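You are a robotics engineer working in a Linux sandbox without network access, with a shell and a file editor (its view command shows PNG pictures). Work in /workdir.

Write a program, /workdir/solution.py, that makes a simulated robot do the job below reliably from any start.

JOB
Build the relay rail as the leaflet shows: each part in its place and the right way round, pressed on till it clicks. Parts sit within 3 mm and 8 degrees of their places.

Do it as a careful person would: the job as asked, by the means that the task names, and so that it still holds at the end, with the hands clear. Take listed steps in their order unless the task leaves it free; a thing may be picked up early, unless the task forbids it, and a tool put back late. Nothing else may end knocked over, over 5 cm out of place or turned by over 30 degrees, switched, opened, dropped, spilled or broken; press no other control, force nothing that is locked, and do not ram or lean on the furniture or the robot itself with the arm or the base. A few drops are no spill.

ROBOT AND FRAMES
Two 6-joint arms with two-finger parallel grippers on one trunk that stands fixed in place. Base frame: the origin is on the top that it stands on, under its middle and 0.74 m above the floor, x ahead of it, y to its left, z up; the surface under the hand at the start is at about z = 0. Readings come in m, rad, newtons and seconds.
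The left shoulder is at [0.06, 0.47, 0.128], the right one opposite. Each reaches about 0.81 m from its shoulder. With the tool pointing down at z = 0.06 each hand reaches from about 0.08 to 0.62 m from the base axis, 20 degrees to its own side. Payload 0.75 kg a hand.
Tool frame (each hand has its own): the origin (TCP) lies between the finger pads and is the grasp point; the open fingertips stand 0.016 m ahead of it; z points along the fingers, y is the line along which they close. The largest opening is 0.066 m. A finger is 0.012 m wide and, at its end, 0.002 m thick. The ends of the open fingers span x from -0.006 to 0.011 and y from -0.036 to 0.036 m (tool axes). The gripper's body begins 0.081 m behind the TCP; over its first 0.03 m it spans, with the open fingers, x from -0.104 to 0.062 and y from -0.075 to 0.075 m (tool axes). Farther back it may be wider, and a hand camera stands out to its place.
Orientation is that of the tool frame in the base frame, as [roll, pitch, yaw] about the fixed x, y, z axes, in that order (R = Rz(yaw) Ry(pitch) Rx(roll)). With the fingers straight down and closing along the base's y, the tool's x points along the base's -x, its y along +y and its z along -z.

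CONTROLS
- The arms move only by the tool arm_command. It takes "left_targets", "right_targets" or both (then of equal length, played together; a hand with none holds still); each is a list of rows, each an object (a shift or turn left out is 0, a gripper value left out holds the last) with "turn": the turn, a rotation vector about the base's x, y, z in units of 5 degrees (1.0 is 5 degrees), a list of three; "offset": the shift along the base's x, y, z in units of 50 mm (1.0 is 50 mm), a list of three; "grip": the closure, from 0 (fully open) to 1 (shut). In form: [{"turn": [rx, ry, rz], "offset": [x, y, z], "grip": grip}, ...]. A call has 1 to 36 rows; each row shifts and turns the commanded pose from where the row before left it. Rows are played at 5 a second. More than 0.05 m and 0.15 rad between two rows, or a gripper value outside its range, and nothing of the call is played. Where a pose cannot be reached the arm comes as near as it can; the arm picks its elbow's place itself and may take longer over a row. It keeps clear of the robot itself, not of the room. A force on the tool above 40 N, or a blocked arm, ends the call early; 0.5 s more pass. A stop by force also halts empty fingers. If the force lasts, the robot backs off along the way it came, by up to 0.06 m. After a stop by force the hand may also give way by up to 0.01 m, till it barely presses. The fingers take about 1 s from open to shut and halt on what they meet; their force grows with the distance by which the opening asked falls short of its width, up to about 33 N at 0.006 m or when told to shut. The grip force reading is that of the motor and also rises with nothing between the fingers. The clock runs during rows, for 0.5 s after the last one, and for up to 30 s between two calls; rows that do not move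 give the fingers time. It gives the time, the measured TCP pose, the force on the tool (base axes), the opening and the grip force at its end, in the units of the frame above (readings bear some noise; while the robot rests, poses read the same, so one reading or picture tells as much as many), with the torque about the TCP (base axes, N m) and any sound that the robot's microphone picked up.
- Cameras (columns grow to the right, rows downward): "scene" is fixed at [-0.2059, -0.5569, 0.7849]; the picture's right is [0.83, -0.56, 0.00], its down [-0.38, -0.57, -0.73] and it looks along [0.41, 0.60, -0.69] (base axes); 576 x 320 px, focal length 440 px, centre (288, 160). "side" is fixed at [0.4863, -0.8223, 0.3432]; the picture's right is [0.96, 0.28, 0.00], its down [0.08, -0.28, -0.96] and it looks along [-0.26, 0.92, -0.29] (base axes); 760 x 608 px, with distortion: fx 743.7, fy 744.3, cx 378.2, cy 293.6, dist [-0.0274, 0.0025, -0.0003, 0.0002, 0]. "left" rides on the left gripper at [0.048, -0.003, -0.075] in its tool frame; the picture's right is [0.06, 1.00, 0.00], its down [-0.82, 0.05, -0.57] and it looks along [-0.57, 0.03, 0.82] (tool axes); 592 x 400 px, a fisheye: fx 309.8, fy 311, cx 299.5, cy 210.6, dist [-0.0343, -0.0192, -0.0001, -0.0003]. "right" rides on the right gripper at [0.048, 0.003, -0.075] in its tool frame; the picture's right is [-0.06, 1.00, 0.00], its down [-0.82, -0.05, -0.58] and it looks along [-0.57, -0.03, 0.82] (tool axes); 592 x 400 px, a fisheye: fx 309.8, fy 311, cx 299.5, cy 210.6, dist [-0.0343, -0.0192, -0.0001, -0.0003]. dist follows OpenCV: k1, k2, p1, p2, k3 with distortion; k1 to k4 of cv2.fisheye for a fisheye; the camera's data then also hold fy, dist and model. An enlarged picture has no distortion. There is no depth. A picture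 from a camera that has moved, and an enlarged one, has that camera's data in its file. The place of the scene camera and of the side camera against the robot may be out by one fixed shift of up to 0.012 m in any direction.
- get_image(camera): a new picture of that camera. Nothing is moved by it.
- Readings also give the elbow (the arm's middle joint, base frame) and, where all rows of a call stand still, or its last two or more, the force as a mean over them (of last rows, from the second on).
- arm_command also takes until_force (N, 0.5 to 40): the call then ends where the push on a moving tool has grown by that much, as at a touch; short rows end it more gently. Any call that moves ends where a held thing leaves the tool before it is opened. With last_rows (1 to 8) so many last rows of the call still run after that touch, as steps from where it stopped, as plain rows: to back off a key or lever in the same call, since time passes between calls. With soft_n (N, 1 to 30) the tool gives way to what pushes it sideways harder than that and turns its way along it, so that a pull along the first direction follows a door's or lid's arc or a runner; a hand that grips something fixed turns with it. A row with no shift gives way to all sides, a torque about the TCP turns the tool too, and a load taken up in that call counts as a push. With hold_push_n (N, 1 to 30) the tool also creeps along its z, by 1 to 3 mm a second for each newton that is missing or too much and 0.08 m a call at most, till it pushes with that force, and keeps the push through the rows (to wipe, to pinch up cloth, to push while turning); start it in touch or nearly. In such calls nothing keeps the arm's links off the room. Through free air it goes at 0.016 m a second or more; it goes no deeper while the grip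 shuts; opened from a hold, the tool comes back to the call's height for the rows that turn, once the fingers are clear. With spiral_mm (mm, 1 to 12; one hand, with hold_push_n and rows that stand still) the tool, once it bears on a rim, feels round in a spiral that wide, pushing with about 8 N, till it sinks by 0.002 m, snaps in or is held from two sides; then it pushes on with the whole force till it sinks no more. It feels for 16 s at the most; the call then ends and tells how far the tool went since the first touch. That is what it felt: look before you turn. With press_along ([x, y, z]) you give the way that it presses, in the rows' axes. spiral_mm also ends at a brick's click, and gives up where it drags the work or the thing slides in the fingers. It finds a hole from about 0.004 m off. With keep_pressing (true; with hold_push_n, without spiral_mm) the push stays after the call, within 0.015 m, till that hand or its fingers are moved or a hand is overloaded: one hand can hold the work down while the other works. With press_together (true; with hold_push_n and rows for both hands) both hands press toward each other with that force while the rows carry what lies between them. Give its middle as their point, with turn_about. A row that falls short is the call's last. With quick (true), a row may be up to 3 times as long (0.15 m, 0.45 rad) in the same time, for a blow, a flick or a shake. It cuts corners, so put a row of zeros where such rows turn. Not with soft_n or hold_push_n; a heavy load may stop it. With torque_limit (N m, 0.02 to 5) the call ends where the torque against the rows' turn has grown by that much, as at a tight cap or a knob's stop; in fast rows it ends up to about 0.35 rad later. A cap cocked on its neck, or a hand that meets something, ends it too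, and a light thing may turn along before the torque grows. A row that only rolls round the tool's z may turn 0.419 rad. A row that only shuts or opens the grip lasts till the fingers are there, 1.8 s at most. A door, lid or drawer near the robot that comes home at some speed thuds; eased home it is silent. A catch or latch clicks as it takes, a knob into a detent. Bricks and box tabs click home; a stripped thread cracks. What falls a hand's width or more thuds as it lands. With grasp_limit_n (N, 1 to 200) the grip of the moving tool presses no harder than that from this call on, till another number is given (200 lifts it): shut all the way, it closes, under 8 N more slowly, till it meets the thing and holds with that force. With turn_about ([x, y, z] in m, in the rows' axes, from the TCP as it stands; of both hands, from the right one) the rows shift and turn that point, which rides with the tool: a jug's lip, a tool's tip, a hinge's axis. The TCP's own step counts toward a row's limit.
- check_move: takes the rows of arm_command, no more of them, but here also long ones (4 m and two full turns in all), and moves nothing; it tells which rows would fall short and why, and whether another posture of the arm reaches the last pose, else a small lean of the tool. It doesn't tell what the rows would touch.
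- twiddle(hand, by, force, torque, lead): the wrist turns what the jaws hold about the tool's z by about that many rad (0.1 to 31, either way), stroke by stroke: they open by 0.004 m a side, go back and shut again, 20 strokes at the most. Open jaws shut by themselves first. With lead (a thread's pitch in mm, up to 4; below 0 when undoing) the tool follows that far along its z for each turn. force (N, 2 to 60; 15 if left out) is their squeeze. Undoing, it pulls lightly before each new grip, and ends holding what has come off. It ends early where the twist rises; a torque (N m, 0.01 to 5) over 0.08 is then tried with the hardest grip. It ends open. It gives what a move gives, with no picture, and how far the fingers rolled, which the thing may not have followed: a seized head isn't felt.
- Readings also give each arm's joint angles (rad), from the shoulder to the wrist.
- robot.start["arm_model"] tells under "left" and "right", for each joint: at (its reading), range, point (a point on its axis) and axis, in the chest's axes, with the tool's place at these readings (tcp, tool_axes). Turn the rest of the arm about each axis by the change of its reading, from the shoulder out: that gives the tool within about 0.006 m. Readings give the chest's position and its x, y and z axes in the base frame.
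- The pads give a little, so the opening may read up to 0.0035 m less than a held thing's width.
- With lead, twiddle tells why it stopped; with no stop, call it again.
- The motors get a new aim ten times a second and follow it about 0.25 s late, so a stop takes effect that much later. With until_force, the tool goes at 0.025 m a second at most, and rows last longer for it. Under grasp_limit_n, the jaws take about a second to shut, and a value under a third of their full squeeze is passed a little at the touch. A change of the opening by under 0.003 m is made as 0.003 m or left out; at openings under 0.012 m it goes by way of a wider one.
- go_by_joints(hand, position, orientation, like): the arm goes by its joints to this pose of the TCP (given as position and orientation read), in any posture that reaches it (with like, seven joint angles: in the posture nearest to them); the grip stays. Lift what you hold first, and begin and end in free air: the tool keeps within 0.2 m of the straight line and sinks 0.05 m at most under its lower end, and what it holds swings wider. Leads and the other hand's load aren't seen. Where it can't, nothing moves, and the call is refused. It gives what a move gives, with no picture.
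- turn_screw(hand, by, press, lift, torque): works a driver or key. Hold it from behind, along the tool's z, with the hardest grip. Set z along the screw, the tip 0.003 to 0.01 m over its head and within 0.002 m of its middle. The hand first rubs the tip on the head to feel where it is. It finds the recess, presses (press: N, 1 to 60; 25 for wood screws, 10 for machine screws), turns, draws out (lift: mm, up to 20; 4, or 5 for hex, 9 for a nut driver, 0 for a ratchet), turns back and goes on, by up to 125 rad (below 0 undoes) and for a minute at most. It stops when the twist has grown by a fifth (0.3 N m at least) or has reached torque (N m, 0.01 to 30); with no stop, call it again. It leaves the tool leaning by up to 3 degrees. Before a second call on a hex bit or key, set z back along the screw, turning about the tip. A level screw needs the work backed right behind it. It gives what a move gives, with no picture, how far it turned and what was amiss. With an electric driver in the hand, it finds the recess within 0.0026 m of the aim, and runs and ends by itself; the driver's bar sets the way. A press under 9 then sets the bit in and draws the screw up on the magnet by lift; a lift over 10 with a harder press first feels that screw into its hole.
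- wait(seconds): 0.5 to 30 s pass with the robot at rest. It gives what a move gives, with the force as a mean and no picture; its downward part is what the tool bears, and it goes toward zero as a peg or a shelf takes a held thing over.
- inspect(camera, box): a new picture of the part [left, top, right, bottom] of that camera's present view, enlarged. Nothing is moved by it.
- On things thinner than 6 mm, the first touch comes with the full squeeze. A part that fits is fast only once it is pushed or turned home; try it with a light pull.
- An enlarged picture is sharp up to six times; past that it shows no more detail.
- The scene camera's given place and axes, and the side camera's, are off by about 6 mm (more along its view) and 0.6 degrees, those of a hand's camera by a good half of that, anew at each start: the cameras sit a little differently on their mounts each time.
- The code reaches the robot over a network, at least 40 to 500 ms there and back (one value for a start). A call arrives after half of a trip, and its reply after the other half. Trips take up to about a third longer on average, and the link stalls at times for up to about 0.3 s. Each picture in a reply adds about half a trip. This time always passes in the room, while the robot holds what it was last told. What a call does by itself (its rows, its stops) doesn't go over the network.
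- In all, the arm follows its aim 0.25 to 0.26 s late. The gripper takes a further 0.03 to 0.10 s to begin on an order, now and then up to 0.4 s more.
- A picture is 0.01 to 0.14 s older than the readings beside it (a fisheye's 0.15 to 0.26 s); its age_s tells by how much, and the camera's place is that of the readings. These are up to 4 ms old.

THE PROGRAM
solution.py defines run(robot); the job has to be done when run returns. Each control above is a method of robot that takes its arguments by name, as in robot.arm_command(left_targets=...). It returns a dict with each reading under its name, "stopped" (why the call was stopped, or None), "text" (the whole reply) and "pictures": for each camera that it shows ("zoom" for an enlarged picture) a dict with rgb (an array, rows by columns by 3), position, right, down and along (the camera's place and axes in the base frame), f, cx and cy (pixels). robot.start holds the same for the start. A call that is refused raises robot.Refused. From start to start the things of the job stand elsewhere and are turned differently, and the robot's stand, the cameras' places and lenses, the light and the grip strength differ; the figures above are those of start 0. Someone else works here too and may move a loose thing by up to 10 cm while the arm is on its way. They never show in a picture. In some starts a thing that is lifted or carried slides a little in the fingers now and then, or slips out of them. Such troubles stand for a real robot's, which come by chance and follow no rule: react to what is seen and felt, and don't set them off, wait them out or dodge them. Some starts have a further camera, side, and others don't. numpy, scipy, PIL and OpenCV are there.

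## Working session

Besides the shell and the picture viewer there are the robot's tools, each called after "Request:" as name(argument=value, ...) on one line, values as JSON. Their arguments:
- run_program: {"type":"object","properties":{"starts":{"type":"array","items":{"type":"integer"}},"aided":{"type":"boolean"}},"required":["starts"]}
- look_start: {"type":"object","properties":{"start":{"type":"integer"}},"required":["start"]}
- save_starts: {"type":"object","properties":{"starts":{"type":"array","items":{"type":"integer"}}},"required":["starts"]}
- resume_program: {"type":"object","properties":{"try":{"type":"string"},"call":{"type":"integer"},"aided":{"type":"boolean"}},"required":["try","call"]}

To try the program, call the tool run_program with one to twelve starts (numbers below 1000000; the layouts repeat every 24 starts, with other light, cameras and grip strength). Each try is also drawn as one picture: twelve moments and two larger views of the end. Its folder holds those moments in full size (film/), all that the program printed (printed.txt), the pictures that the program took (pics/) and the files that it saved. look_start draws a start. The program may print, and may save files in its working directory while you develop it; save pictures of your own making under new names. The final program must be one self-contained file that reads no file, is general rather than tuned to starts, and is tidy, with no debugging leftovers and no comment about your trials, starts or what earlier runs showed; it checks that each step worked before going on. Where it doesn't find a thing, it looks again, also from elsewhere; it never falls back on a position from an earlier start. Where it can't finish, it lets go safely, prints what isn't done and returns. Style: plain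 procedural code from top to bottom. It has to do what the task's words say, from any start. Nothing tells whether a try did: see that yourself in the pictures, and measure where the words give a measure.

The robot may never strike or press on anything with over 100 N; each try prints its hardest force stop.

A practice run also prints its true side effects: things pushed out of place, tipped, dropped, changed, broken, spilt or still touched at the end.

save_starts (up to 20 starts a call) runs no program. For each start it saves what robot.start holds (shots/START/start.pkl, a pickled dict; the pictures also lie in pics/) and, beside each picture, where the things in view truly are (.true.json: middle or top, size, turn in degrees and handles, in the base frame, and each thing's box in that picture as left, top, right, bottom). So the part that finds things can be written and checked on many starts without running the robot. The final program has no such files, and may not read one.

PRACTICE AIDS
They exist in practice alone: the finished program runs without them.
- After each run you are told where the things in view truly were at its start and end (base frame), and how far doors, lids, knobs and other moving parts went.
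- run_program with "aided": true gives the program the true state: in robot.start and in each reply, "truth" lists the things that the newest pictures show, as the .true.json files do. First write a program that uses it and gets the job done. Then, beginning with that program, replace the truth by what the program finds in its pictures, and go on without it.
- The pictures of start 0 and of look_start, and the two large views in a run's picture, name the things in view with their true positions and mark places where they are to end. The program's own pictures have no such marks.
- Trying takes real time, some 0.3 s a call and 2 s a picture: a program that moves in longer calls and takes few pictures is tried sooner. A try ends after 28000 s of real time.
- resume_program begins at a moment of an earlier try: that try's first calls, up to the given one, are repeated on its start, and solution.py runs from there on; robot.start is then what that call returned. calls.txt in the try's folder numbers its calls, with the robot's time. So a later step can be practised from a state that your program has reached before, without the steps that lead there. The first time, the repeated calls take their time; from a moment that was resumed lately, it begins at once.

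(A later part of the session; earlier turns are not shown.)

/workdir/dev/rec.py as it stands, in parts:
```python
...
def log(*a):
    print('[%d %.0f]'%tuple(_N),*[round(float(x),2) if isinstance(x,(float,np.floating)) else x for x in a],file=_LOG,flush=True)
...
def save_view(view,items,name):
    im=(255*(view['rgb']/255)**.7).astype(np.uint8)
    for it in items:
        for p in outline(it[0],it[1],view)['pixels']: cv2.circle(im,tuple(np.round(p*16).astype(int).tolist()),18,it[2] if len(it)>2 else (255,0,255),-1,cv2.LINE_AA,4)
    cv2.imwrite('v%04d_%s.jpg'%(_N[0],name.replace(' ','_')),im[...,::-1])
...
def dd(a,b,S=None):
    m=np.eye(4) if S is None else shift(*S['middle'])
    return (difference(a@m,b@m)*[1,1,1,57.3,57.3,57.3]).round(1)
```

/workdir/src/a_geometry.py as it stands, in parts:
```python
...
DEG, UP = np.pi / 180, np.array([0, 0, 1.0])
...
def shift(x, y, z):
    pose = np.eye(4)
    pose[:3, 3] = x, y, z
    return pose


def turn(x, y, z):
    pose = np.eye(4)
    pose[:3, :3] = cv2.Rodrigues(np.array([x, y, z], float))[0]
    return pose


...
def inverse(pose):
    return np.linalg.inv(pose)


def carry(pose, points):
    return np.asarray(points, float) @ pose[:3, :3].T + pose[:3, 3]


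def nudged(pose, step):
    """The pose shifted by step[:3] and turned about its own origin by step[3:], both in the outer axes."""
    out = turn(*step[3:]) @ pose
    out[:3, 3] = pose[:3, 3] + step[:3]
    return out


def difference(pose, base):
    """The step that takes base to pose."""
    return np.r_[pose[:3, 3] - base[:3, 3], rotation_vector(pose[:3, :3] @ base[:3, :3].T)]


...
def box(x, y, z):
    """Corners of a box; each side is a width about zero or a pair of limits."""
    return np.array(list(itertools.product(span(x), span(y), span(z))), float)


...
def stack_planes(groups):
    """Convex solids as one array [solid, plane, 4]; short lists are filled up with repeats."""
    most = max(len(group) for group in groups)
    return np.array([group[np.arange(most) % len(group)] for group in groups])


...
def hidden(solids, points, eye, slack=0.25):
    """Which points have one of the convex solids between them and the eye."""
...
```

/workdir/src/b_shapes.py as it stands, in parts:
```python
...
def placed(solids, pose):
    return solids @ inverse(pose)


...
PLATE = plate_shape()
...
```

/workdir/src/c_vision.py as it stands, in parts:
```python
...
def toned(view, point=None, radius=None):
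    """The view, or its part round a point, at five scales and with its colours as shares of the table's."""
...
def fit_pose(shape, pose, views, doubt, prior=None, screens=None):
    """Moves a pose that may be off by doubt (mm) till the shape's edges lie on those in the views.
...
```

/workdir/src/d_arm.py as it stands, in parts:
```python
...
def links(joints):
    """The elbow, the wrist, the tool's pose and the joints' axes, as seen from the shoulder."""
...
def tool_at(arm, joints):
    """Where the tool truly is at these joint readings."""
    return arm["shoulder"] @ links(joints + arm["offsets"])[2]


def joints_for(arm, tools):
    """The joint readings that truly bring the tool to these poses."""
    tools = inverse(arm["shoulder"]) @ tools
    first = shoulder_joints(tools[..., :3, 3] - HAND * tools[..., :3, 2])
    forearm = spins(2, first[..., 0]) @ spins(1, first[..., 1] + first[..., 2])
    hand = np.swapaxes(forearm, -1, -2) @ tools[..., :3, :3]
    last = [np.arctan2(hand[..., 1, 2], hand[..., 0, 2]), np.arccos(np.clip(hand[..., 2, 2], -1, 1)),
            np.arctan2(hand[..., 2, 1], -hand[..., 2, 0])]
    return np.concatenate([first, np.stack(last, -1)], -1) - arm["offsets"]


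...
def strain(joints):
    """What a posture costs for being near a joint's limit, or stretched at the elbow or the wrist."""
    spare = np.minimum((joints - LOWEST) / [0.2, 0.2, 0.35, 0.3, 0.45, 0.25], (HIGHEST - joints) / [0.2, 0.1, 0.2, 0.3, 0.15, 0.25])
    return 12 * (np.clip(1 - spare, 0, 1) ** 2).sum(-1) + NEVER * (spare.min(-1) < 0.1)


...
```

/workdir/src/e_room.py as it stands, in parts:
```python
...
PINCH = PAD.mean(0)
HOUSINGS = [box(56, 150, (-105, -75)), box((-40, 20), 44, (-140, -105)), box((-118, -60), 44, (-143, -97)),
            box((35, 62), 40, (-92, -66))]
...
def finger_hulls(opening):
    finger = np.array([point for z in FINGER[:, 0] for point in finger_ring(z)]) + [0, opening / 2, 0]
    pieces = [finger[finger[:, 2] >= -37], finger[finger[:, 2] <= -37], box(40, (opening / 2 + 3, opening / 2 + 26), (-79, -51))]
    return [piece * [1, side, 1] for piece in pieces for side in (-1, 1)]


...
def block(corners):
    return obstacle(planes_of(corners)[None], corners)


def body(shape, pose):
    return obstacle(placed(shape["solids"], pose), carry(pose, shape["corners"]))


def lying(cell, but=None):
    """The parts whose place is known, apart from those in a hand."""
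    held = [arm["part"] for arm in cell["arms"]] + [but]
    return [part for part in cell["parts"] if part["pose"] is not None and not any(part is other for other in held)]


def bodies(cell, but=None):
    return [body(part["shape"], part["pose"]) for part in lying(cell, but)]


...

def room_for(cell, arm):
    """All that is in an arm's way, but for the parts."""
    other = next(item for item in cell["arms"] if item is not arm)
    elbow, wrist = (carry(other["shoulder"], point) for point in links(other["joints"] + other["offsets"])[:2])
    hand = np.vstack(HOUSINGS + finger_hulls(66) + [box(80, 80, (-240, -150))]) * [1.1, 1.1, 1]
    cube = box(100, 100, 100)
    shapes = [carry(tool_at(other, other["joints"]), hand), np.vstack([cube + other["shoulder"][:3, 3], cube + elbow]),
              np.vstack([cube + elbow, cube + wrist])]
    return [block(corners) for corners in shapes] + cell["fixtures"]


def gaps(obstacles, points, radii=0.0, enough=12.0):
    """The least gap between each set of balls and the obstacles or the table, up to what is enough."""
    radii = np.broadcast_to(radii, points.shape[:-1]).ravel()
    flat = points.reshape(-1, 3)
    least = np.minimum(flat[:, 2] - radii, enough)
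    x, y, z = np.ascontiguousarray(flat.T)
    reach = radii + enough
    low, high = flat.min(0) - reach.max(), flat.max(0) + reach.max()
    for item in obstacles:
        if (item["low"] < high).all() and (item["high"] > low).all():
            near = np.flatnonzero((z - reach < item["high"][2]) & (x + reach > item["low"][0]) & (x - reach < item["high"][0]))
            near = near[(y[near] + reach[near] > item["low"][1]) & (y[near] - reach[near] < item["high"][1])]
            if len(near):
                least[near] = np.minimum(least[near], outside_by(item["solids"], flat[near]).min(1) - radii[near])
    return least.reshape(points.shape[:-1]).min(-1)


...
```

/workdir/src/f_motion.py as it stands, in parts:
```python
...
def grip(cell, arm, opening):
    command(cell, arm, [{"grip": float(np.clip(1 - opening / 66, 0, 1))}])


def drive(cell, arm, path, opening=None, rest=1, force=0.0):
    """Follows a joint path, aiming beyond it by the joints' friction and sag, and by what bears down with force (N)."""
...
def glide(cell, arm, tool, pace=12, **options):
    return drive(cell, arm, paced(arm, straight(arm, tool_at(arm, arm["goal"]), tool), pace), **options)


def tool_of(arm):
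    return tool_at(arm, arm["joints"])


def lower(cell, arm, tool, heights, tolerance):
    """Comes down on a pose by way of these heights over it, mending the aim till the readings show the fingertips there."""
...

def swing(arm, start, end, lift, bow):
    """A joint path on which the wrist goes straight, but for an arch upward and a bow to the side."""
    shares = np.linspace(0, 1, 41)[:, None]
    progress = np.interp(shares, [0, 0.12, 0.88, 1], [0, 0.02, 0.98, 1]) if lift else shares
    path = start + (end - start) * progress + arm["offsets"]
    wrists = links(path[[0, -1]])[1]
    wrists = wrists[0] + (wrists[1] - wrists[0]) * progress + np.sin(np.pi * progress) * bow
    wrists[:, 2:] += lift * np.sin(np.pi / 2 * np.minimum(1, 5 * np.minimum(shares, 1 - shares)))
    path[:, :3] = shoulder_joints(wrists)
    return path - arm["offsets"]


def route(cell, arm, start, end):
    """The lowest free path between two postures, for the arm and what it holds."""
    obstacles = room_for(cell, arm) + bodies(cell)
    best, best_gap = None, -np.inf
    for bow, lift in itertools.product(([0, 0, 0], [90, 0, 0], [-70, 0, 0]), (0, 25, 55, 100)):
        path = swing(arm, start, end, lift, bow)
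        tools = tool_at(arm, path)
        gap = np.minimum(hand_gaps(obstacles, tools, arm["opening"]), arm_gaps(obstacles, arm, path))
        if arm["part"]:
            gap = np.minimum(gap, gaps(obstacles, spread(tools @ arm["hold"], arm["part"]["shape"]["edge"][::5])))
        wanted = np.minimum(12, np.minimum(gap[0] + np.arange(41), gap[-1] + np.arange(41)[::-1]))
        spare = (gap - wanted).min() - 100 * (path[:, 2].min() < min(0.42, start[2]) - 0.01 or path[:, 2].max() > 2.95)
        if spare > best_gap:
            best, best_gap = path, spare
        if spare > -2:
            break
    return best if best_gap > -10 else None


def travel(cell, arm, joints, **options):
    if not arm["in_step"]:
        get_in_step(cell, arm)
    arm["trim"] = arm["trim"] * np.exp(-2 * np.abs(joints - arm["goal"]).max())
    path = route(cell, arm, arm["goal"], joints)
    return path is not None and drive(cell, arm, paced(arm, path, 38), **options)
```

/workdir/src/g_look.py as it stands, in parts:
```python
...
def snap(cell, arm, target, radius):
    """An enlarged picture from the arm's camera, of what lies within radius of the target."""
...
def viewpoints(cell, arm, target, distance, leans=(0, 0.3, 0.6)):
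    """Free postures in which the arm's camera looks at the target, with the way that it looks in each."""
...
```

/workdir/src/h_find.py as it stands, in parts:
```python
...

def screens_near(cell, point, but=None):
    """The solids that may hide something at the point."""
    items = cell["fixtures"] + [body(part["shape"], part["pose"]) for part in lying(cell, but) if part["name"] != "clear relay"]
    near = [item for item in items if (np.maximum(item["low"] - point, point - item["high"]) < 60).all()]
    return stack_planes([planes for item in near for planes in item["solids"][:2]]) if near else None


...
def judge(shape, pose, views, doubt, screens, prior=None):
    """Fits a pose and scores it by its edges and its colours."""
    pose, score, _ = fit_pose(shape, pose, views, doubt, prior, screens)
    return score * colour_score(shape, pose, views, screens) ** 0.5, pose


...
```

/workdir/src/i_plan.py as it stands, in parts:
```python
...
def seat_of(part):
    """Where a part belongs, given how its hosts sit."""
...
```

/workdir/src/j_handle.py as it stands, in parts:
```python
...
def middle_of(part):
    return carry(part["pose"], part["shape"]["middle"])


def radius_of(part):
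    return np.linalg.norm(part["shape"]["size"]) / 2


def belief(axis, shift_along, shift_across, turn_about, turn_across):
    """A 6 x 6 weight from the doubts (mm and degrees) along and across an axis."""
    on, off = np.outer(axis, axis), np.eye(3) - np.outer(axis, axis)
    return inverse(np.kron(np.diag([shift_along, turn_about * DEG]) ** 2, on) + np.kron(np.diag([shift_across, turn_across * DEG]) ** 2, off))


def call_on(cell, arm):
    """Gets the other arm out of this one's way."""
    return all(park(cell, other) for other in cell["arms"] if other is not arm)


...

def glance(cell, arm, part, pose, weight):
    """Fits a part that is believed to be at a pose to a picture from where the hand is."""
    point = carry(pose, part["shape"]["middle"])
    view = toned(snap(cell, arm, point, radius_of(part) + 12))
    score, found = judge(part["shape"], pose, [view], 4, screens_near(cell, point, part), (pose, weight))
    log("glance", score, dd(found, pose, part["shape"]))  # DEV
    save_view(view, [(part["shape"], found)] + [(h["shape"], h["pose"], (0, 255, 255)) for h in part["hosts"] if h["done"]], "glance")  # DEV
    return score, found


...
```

View /workdir/tmp/m.png

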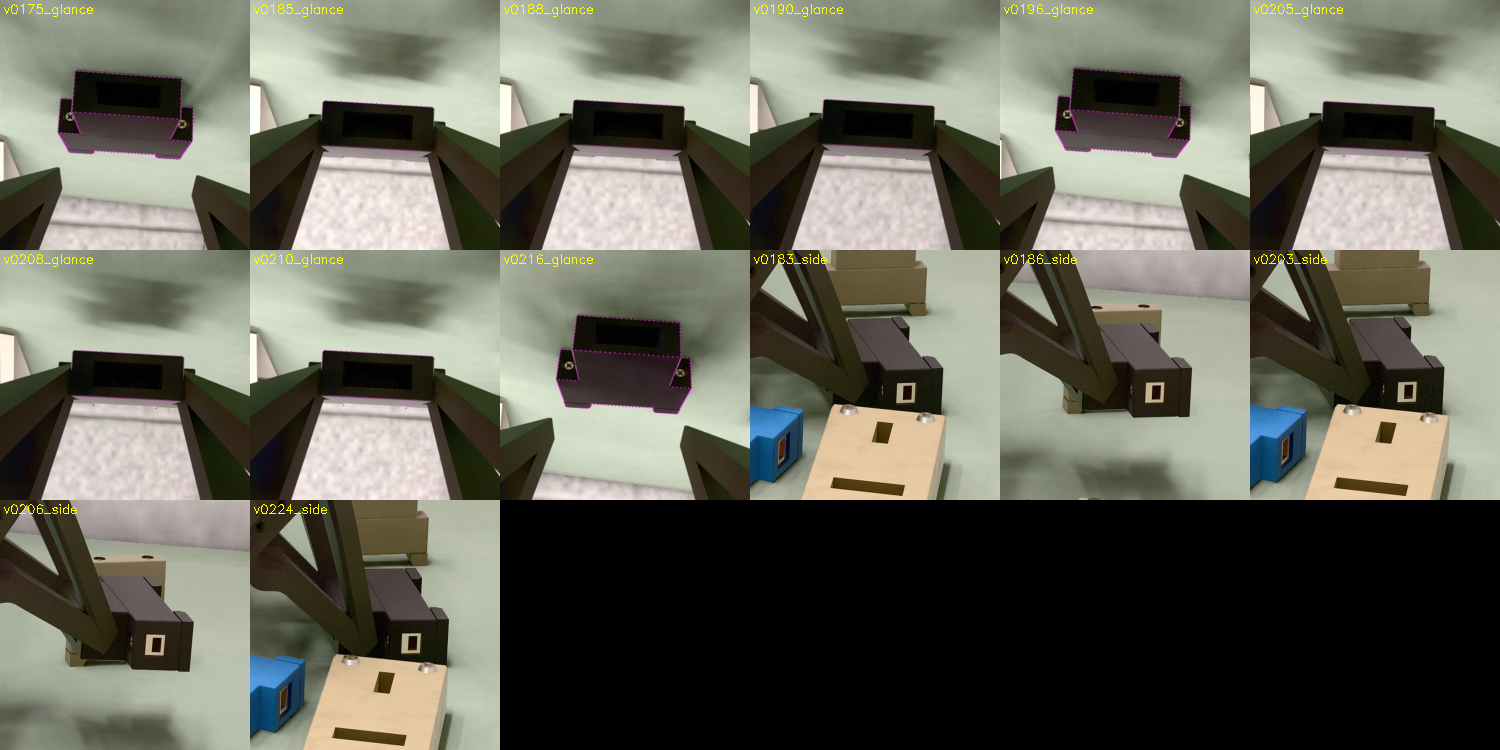

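```bash
cd /workdir && python - <<'E'
s=open('src/e_room.py').read()
a=s.index('def room_for(');b=s.index('def gaps(')
s=s[:a]+'''def partner(cell, arm):
    return next(other for other in cell["arms"] if other is not arm)


def room_for(cell, arm):
    """All that is in an arm's way, with room for the other arm to sink."""
    other = partner(cell, arm)
    elbow, wrist = (carry(other["shoulder"], point) for point in links(other["joints"] + other["offsets"])[:2])
    hand = carry(tool_of(other), np.vstack(HOUSINGS + finger_hulls(66) + [box(80, 80, (-240, -150))]) * [1.1, 1.1, 1])
    cube = box(100, 100, (-90, 50))
    shapes = [(hand, hand - 40 * UP), (cube + other["shoulder"][:3, 3], cube + elbow), (cube + elbow, cube + wrist)]
    return [block(np.vstack(ends)) for ends in shapes] + cell["fixtures"] + bodies(cell)


'''+s[b:]
open('src/e_room.py','w').write(s)
s=open('src/d_arm.py').read()
s=s.replace('def joints_for(','def tool_of(arm):\n    return tool_at(arm, arm["joints"])\n\n\ndef joints_for(')
open('src/d_arm.py','w').write(s)
s=open('src/f_motion.py').read().replace('room_for(cell, arm) + bodies(cell)','room_for(cell, arm)')
a=s.index('def tool_of(');b=s.index('def swing(')
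s=s[:a]+'''def steer(cell, arm, tool, offsets, tolerance, tries=4):
    """Goes to a pose by way of these offsets from it, mending the aim till the readings show the fingertips there.

    Returns False where the hand is held up on its way.
    """
    stages = [shift(*offset) @ tool for offset in offsets] + [tool] * tries
    for number, stage in enumerate(stages):
        arm["goal"] = arm["joints"]
        if not glide(cell, arm, stage, 10):
            return False
        miss = carry(tool_of(arm), PINCH) - carry(stage, PINCH)
        log("steer", number, miss.round(1))  # DEV
        if np.linalg.norm(miss) > (4 if number else 7):
            return False
        arm["trim"] = arm["trim"] + 0.8 / (1 + 0.6 * number) * (arm["goal"] - arm["joints"])
        if stage is tool and np.linalg.norm(miss / tolerance) < 1 + 0.12 * (number - len(offsets)):
            break
    return True


def rise(cell, arm, height):
    arm["goal"] = arm["joints"]
    return glide(cell, arm, shift(0, 0, height) @ tool_of(arm), rest=2)


'''+s[b:]
open('src/f_motion.py','w').write(s)
s=open('src/g_look.py').read().replace('room_for(cell, arm) + bodies(cell)','room_for(cell, arm)');open('src/g_look.py','w').write(s)
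s=open('src/h_find.py').read()
s=s.replace('''    near = [item for item in items if (np.maximum(item["low"] - point''','''    items += [block(carry(tool_of(arm), corners)) for arm in cell["arms"] for corners in HOUSINGS + finger_hulls(arm["opening"])
              if np.linalg.norm(tool_of(arm)[:3, 3] - point) < 75]
    near = [item for item in items if (np.maximum(item["low"] - point''')
open('src/h_find.py','w').write(s)
s=open('src/j_handle.py').read()
a=s.index('def glance(')
s=s[:a]+'''def watch(cell, arm, point):
    """Brings the other arm's camera to where it sees past this hand what it holds, and the point under it."""
    other, tool, part = partner(cell, arm), tool_of(arm), arm["part"]
    probes = np.vstack([carry(tool @ arm["hold"], part["shape"]["hulls"][0]), point + box(20, 40, 0)[::2] + 3 * UP])
    items = cell["fixtures"] + bodies(cell) + room_for(cell, other)[2:3] + [block(carry(tool, corners)) for corners in HOUSINGS + finger_hulls(arm["opening"])]
    screens = stack_planes([planes for item in items for planes in item["solids"][:2]])
    for distance in (250, 340):
        joints, ways = viewpoints(cell, other, probes.mean(0), distance, (0.55, 0.8, 1.05))
        masked = np.array([hidden(screens, probes, probes.mean(0) - distance * way).mean() for way in ways])
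        costs = 8 * masked - 2 * np.abs(ways @ tool[:3, 1]) + 0.1 * strain(joints) + 0.2 * np.abs(joints - other["goal"]).max(1)
        if any(travel(cell, other, joints[best], opening=66, rest=2) for best in np.argsort(costs)[:3] if masked[best] < 0.6):
            return [other]
    return []


def assembly_near(cell, point):
    """The edges of the plate and the mounted parts round a point, as one shape."""
    items = [(PLATE, np.eye(4))] + [(part["shape"], part["pose"]) for part in cell["parts"] if part["done"]]
    whole = {key: np.concatenate([shape[key] @ pose[:3, :3].T for shape, pose in items]) for key in ("tangent", "wings", "normals")}
    whole.update({key: np.concatenate([shape[key] for shape, _ in items]) for key in ("bevel", "sides")})
    whole["edge"] = np.vstack([carry(pose, shape["edge"]) for shape, pose in items])
    near = np.linalg.norm((whole["edge"] - point)[:, :2], axis=1) < 70
    solids = stack_planes([planes for shape, pose in items for planes in placed(shape["opaque"], pose)])
    return {key: values[near] for key, values in whole.items()} | {"middle": point, "opaque": solids}


def rail_views(cell, arms, part, pose):
    """Views of a part at or over its place, each set right by the plate and the mounted parts in it."""
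    point, views = (carry(pose, part["shape"]["middle"]) + part["place"][:3, 3]) / 2, []
    assembly, screens = assembly_near(cell, point), screens_near(cell, point, part, [body(part["shape"], pose)])
    for arm in arms:
        view = toned(snap(cell, arm, point, 62))
        error, score, _ = fit_pose(assembly, np.eye(4), [view], 3, (np.eye(4), belief(UP, 1, 1, 0.2, 0.2)), screens)
        log("register", score, dd(error, np.eye(4), assembly))  # DEV
        views.append(dict(view, pose=inverse(error) @ view["pose"]) if score > 0.25 else view)
    return views


def refit(cell, part, pose, views, weight):
    """Fits a part that is believed to be at a pose."""
    score, found = judge(part["shape"], pose, views, 4, screens_near(cell, carry(pose, part["shape"]["middle"]), part), (pose, weight))
    log("refit", part["name"], score, dd(found, pose, part["shape"]))  # DEV
    return score, found


def take(cell, part, move):
    arm, grasp = move["arm"], move["grasp"]
    hover = shift(0, 0, 35) @ part["pose"] @ grasp
    if not (call_on(cell, arm) and travel(cell, arm, joints_for(arm, hover), opening=move["width"] + move["slack"], rest=2)):
        return False
    views = [toned(snap(cell, arm, middle_of(part), radius_of(part) + 12))]
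    score, part["pose"] = refit(cell, part, part["pose"], views, belief(UP, 0.5, 2, 3, 0.7))
    steer(cell, arm, part["pose"] @ grasp, (15 * UP, 5 * UP), 1.2)
    step, closing = difference(inverse(part["pose"]) @ tool_of(arm), grasp), grasp[:3, 1]
    step = np.r_[step[:3] - closing * (step[:3] @ closing), closing * (step[3:] @ closing)]
    grip(cell, arm, 0)
    log("take", step[:3], "width", move["width"], arm["opening"])  # DEV
    if abs(arm["opening"] + 0.9 - move["width"]) > 2.2:
        grip(cell, arm, move["width"] + move["slack"])
        rise(cell, arm, 35)
        return False
    arm["part"], arm["hold"] = part, inverse(nudged(grasp, step))
    return rise(cell, arm, 35)


def check_hold(cell, arm, views):
    """Finds how the part sits in the fingers, where it may have slid or swung."""
    tool, part = tool_of(arm), arm["part"]
    best = refit(cell, part, tool @ arm["hold"], views, belief(tool[:3, 1], 0.8, 1.2, 1.5, 0.8))
    for angle in (0, -10, 10, -22, 22):
        swung = tool @ shift(*PINCH) @ turn(0, angle * DEG, 0) @ shift(*-PINCH) @ arm["hold"]
        screens, prior = screens_near(cell, tool[:3, 3]), (swung, belief(tool[:3, 1], 0.8, 5, 8, 1))
        score, pose = judge(part["shape"], fit_pose(part["shape"], swung, views, 9, prior, screens)[0], views, 3, screens, prior)
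        best = max(best, (score - 0.04, pose), key=lambda item: item[0])
    log("hold", best[0], dd(best[1], tool @ arm["hold"], part["shape"]))  # DEV
    [save_view(view, [(part["shape"], best[1])] + [(h["shape"], h["pose"], (0, 255, 255)) for h in part["hosts"] if h["done"]], "hold%d" % k) for k, view in enumerate(views)]  # DEV
    arm["hold"] = inverse(tool) @ best[1]
    return best[0] > 0.2


def let_go(cell, arm, slack):
    arm["part"]["pose"] = tool_of(arm) @ arm["hold"]
    grip(cell, arm, arm["opening"] + 1 + slack)
    arm["part"] = None
    rise(cell, arm, 35)


def put_down(cell, arm, rest):
    part = arm["part"]
    if not travel(cell, arm, joints_for(arm, shift(0, 0, 35) @ rest @ inverse(arm["hold"])), rest=2):
        return False
    check_hold(cell, arm, [toned(snap(cell, arm, carry(tool_of(arm) @ arm["hold"], part["shape"]["middle"]), radius_of(part) + 12))])
    steer(cell, arm, shift(0, 0, -0.7) @ rest @ inverse(arm["hold"]), (14 * UP, 4 * UP), 3, 1)
    let_go(cell, arm, 12)
    return True


def press(cell, arm):
    """Bears down harder and harder till a part snaps in, then eases off without lifting."""
    for force in range(5, 33, 3):
        arm["goal"] = arm["joints"]
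        if "snap" in cell["heard"] or not drive(cell, arm, [joints_for(arm, shift(0, 0, -1) @ tool_of(arm))], force=force):
            break
        log("press", force, dd(tool_of(arm) @ arm["hold"], arm["part"]["place"])[:3], LAST[0][arm["name"] + "_ft_force"])  # DEV
    arm["goal"] = arm["joints"]
    drive(cell, arm, [arm["joints"]], force=4)


def seat_part(cell, arm, part, extra):
    seat, depth = seat_of(part) @ extra, part["depth"]
    aside = 0 if part["hosts"] else 3.5
    if not travel(cell, arm, joints_for(arm, shift(4 * aside, 0, depth + 22) @ seat @ inverse(arm["hold"])), rest=2):
        return False
    eyes = [arm] + watch(cell, arm, seat[:3, 3] + depth * UP)
    views = rail_views(cell, eyes, part, tool_of(arm) @ arm["hold"])
    check_hold(cell, arm, views)
    for host in part["hosts"]:
        host["pose"] = refit(cell, host, host["pose"], views, belief(UP, 0.2, 0.4, 0.5, 0.2))[1]
    tool = seat_of(part) @ extra @ inverse(arm["hold"])
    steer(cell, arm, shift(aside, 0, depth + 2.5) @ tool, (9 * UP, 3.5 * UP), [0.6, 0.6, 1.5], 6)
    cell["heard"] = ""
    arm["goal"] = arm["joints"]
    glide(cell, arm, shift(aside, 0, 1.5) @ tool, 3)
    log("down", dd(tool_of(arm), tool))  # DEV
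    if aside:
        steer(cell, arm, shift(0, 0, 2) @ tool, (), [0.5, 2, 2], 3)
    press(cell, arm)
    let_go(cell, arm, 6)
    views = rail_views(cell, eyes, part, seat)
    score, pose = refit(cell, part, seat, views, belief(UP, 2, 2, 3, 3))
    [save_view(view, [(part["shape"], pose)], "done%d" % k) for k, view in enumerate(views)]  # DEV
    part.update(pose=pose @ extra, done="snap" in cell["heard"] and "pop" not in cell["heard"])
    return part["done"]
'''
open('src/j_handle.py','w').write(s)
s=open('src/h_find.py').read()
s=s.replace('def screens_near(cell, point, but=None):','def screens_near(cell, point, but=None, more=()):')
s=s.replace('''    items = cell["fixtures"] + [body(part["shape"], part["pose"]) for part in lying(cell, but) if part["name"] != "clear relay"]
''','''    items = cell["fixtures"] + list(more) + bodies(cell, but)
    items += [body(arm["part"]["shape"], tool_of(arm) @ arm["hold"]) for arm in cell["arms"] if arm["part"] and arm["part"] is not but]
''')
open('src/h_find.py','w').write(s)
s=open('src/j_handle.py').read().replace('screens_near(cell, tool[:3, 3]),','screens_near(cell, tool[:3, 3], part),');open('src/j_handle.py','w').write(s)
E
sed -i 's/for k,a in (.*:$/for k,a in ((0,0),(1,0),(14,1),(12,1),(2,0),(3,0),(4,0),(5,0),(11,0),(12,0)):/' tmp/x_3.py; python dev/build.py tmp/x_3.py dev/rec.py
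```

```text
1662 lines
```

Request:
resume_program(try="013_start0", call=169)

```text
start 0: the program ran to its end; ended at 971 s after 383 calls; force stops 0; side effects: none; picture: runs/019_start0/film.png
truly, at the start (base frame, m): end stop middle [0.198, 0.301, 0.021], turned -95.0 degrees; earth terminal middle [0.082, 0.091, 0.008], turned -105.0 degrees; neutral terminal middle [0.334, 0.183, 0.008], turned -103.0 degrees; line terminal middle [0.217, 0.193, 0.008], turned -110.0 degrees; line terminal middle [0.107, 0.254, 0.008], turned 138.0 degrees; fuse terminal middle [0.39, 0.286, 0.009], turned -159.0 degrees; rail power supply middle [0.109, -0.095, 0.018], turned -85.0 degrees; rail socket middle [0.309, -0.258, 0.016], turned 179.0 degrees; rail socket middle [0.217, -0.243, 0.016], turned 105.0 degrees; rail socket middle [0.36, -0.354, 0.01], turned -90.0 degrees; end stop middle [0.38, 0.389, 0.021], turned -69.0 degrees; terminal bridge middle [0.189, -0.017, 0.005], turned -104.0 degrees; fuse carrier middle [0.311, 0.047, 0.016], turned 91.0 degrees; lamp module middle [0.363, 0.048, 0.005], turned 107.0 degrees; lamp module middle [0.243, 0.055, 0.013], turned -36.0 degrees; lamp module middle [0.278, -0.06, 0.014], turned 1.0 degrees
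truly, at the end (base frame, m): end stop middle [0.198, 0.301, 0.021], turned -95.0 degrees; earth terminal middle [0.275, 0.111, 0.039], turned -90.0 degrees; neutral terminal middle [0.275, 0.094, 0.039], turned 90.0 degrees; line terminal middle [0.275, 0.062, 0.039], turned 91.0 degrees; line terminal middle [0.275, 0.078, 0.039], turned -90.0 degrees; fuse terminal middle [0.275, 0.044, 0.034], turned 90.0 degrees; rail power supply middle [0.109, -0.095, 0.018], turned -85.0 degrees; rail socket middle [0.309, -0.258, 0.016], turned 179.0 degrees; rail socket middle [0.217, -0.243, 0.016], turned 105.0 degrees; rail socket middle [0.36, -0.354, 0.01], turned -90.0 degrees; end stop middle [0.275, 0.124, 0.032], turned 89.0 degrees; terminal bridge middle [0.275, 0.07, 0.069], turned 91.0 degrees; fuse carrier middle [0.275, 0.043, 0.068], turned 90.0 degrees; lamp module middle [0.363, 0.048, 0.005], turned 107.0 degrees; lamp module middle [0.125, 0.06, 0.005], turned 90.0 degrees; lamp module middle [0.278, -0.06, 0.014], turned 1.0 degrees
real 474 cpu 26
```

```bash
cd /workdir && ls -la . src dev tmp | head -150 && wc -l src/*
```

```text
.:
total 132
drwxr-xr-x  9 agent agent  4096 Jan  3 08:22 .
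drwxr-xr-x 22 root  root   4096 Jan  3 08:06 ..
drwxr-xr-x  2 agent agent  4096 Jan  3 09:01 dev
drwxr-xr-x  2 agent agent  4096 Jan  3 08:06 pics
drwxr-xr-x 35 agent agent  4096 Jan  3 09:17 runs
drwxr-xr-x 26 agent agent  4096 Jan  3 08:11 shots
-rw-r--r--  1 agent agent 89565 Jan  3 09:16 solution.py
drwxr-xr-x  2 agent agent  4096 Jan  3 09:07 src
drwxr-xr-x  3 agent agent  4096 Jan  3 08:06 start0
drwxr-xr-x  2 agent agent  4096 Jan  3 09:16 tmp

dev:
total 28
drwxr-xr-x 2 agent agent 4096 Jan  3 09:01 .
drwxr-xr-x 9 agent agent 4096 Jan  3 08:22 ..
-rw-r--r-- 1 agent agent 2816 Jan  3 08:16 base0.py
-rw-r--r-- 1 agent agent  337 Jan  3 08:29 build.py
-rw-r--r-- 1 agent agent 2288 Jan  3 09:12 lib.py
-rw-r--r-- 1 agent agent 3125 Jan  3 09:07 rec.py
-rw-r--r-- 1 agent agent  425 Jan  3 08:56 sheet.py

src:
total 116
drwxr-xr-x 2 agent agent  4096 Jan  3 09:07 .
drwxr-xr-x 9 agent agent  4096 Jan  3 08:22 ..
-rw-r--r-- 1 agent agent  3593 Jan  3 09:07 a_geometry.py
-rw-r--r-- 1 agent agent 12782 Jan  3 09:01 b_shapes.py
-rw-r--r-- 1 agent agent  9296 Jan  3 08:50 c_vision.py
-rw-r--r-- 1 agent agent  4058 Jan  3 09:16 d_arm.py
-rw-r--r-- 1 agent agent  6072 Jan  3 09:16 e_room.py
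-rw-r--r-- 1 agent agent  7099 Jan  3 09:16 f_motion.py
-rw-r--r-- 1 agent agent  9765 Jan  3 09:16 g_look.py
-rw-r--r-- 1 agent agent 13467 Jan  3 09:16 h_find.py
-rw-r--r-- 1 agent agent  8576 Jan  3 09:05 i_plan.py
-rw-r--r-- 1 agent agent  9606 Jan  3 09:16 j_handle.py
-rw-r--r-- 1 agent agent  1276 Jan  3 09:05 k_main.py

tmp:
total 178380
drwxr-xr-x 2 agent agent      4096 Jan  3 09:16 .
drwxr-xr-x 9 agent agent      4096 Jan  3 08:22 ..
-rw-r--r-- 1 agent agent      1963 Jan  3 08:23 cal1.py
-rw-r--r-- 1 agent agent      1833 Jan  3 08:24 cal2.py
-rw-r--r-- 1 agent agent      1949 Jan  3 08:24 cal3.py
-rw-r--r-- 1 agent agent    169853 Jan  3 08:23 cal4.pkl
-rw-r--r-- 1 agent agent      1732 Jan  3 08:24 cal4.py
-rw-r--r-- 1 agent agent    161689 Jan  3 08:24 cal7.pkl
-rw-r--r-- 1 agent agent 176703745 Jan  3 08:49 close.pkl
-rw-r--r-- 1 agent agent      2581 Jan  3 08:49 col1.py
-rw-r--r-- 1 agent agent      1817 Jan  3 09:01 col2.py
-rw-r--r-- 1 agent agent    239385 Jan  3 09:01 cols.pkl
-rw-r--r-- 1 agent agent       904 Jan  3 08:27 ctl.py
-rw-r--r-- 1 agent agent      1052 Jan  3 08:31 ctl2.py
-rw-r--r-- 1 agent agent      1098 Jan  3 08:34 ctl3.py
-rw-r--r-- 1 agent agent      1585 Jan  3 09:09 ctl4.py
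-rw-r--r-- 1 agent agent      1152 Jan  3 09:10 ctl5.py
-rw-r--r-- 1 agent agent       493 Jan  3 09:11 ctl6.py
-rw-r--r-- 1 agent agent      1815 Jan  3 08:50 det1.py
-rw-r--r-- 1 agent agent      1400 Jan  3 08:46 dim1.py
-rw-r--r-- 1 agent agent      2268 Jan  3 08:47 dim2.py
-rw-r--r-- 1 agent agent       719 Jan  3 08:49 dim3.py
-rw-r--r-- 1 agent agent      1254 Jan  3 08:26 grip.py
-rw-r--r-- 1 agent agent   1037987 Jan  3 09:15 m.png
-rw-r--r-- 1 agent agent       326 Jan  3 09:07 mkcp.py
-rw-r--r-- 1 agent agent      1096 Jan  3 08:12 mont.py
-rw-r--r-- 1 agent agent      1249 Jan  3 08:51 o1.txt
-rw-r--r-- 1 agent agent      1161 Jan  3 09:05 plan1.py
-rw-r--r-- 1 agent agent       910 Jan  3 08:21 rect.py
-rw-r--r-- 1 agent agent      1385 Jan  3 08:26 room.py
-rw-r--r-- 1 agent agent       990 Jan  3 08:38 room2.py
-rw-r--r-- 1 agent agent      1092 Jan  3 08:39 room3.py
-rw-r--r-- 1 agent agent   3948797 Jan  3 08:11 scenes.png
-rw-r--r-- 1 agent agent    168113 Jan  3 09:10 small.pkl
-rw-r--r-- 1 agent agent       484 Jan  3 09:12 t.py
-rw-r--r-- 1 agent agent     63054 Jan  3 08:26 truth.pkl
-rw-r--r-- 1 agent agent      1171 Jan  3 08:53 x_1.py
-rw-r--r-- 1 agent agent      1134 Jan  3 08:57 x_2.py
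-rw-r--r-- 1 agent agent       846 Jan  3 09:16 x_3.py
-rw-r--r-- 1 agent agent       762 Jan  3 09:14 x_4.py
-rw-r--r-- 1 agent agent      2213 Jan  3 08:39 x_cal.py
-rw-r--r-- 1 agent agent      1980 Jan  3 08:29 x_ctl.py
-rw-r--r-- 1 agent agent      2003 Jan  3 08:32 x_ctl2.py
-rw-r--r-- 1 agent agent      2671 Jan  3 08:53 x_lib.py
  113 src/a_geometry.py
  228 src/b_shapes.py
  163 src/c_vision.py
   92 src/d_arm.py
  119 src/e_room.py
  148 src/f_motion.py
  181 src/g_look.py
  211 src/h_find.py
  137 src/i_plan.py
  180 src/j_handle.py
   20 src/k_main.py
 1592 total
```

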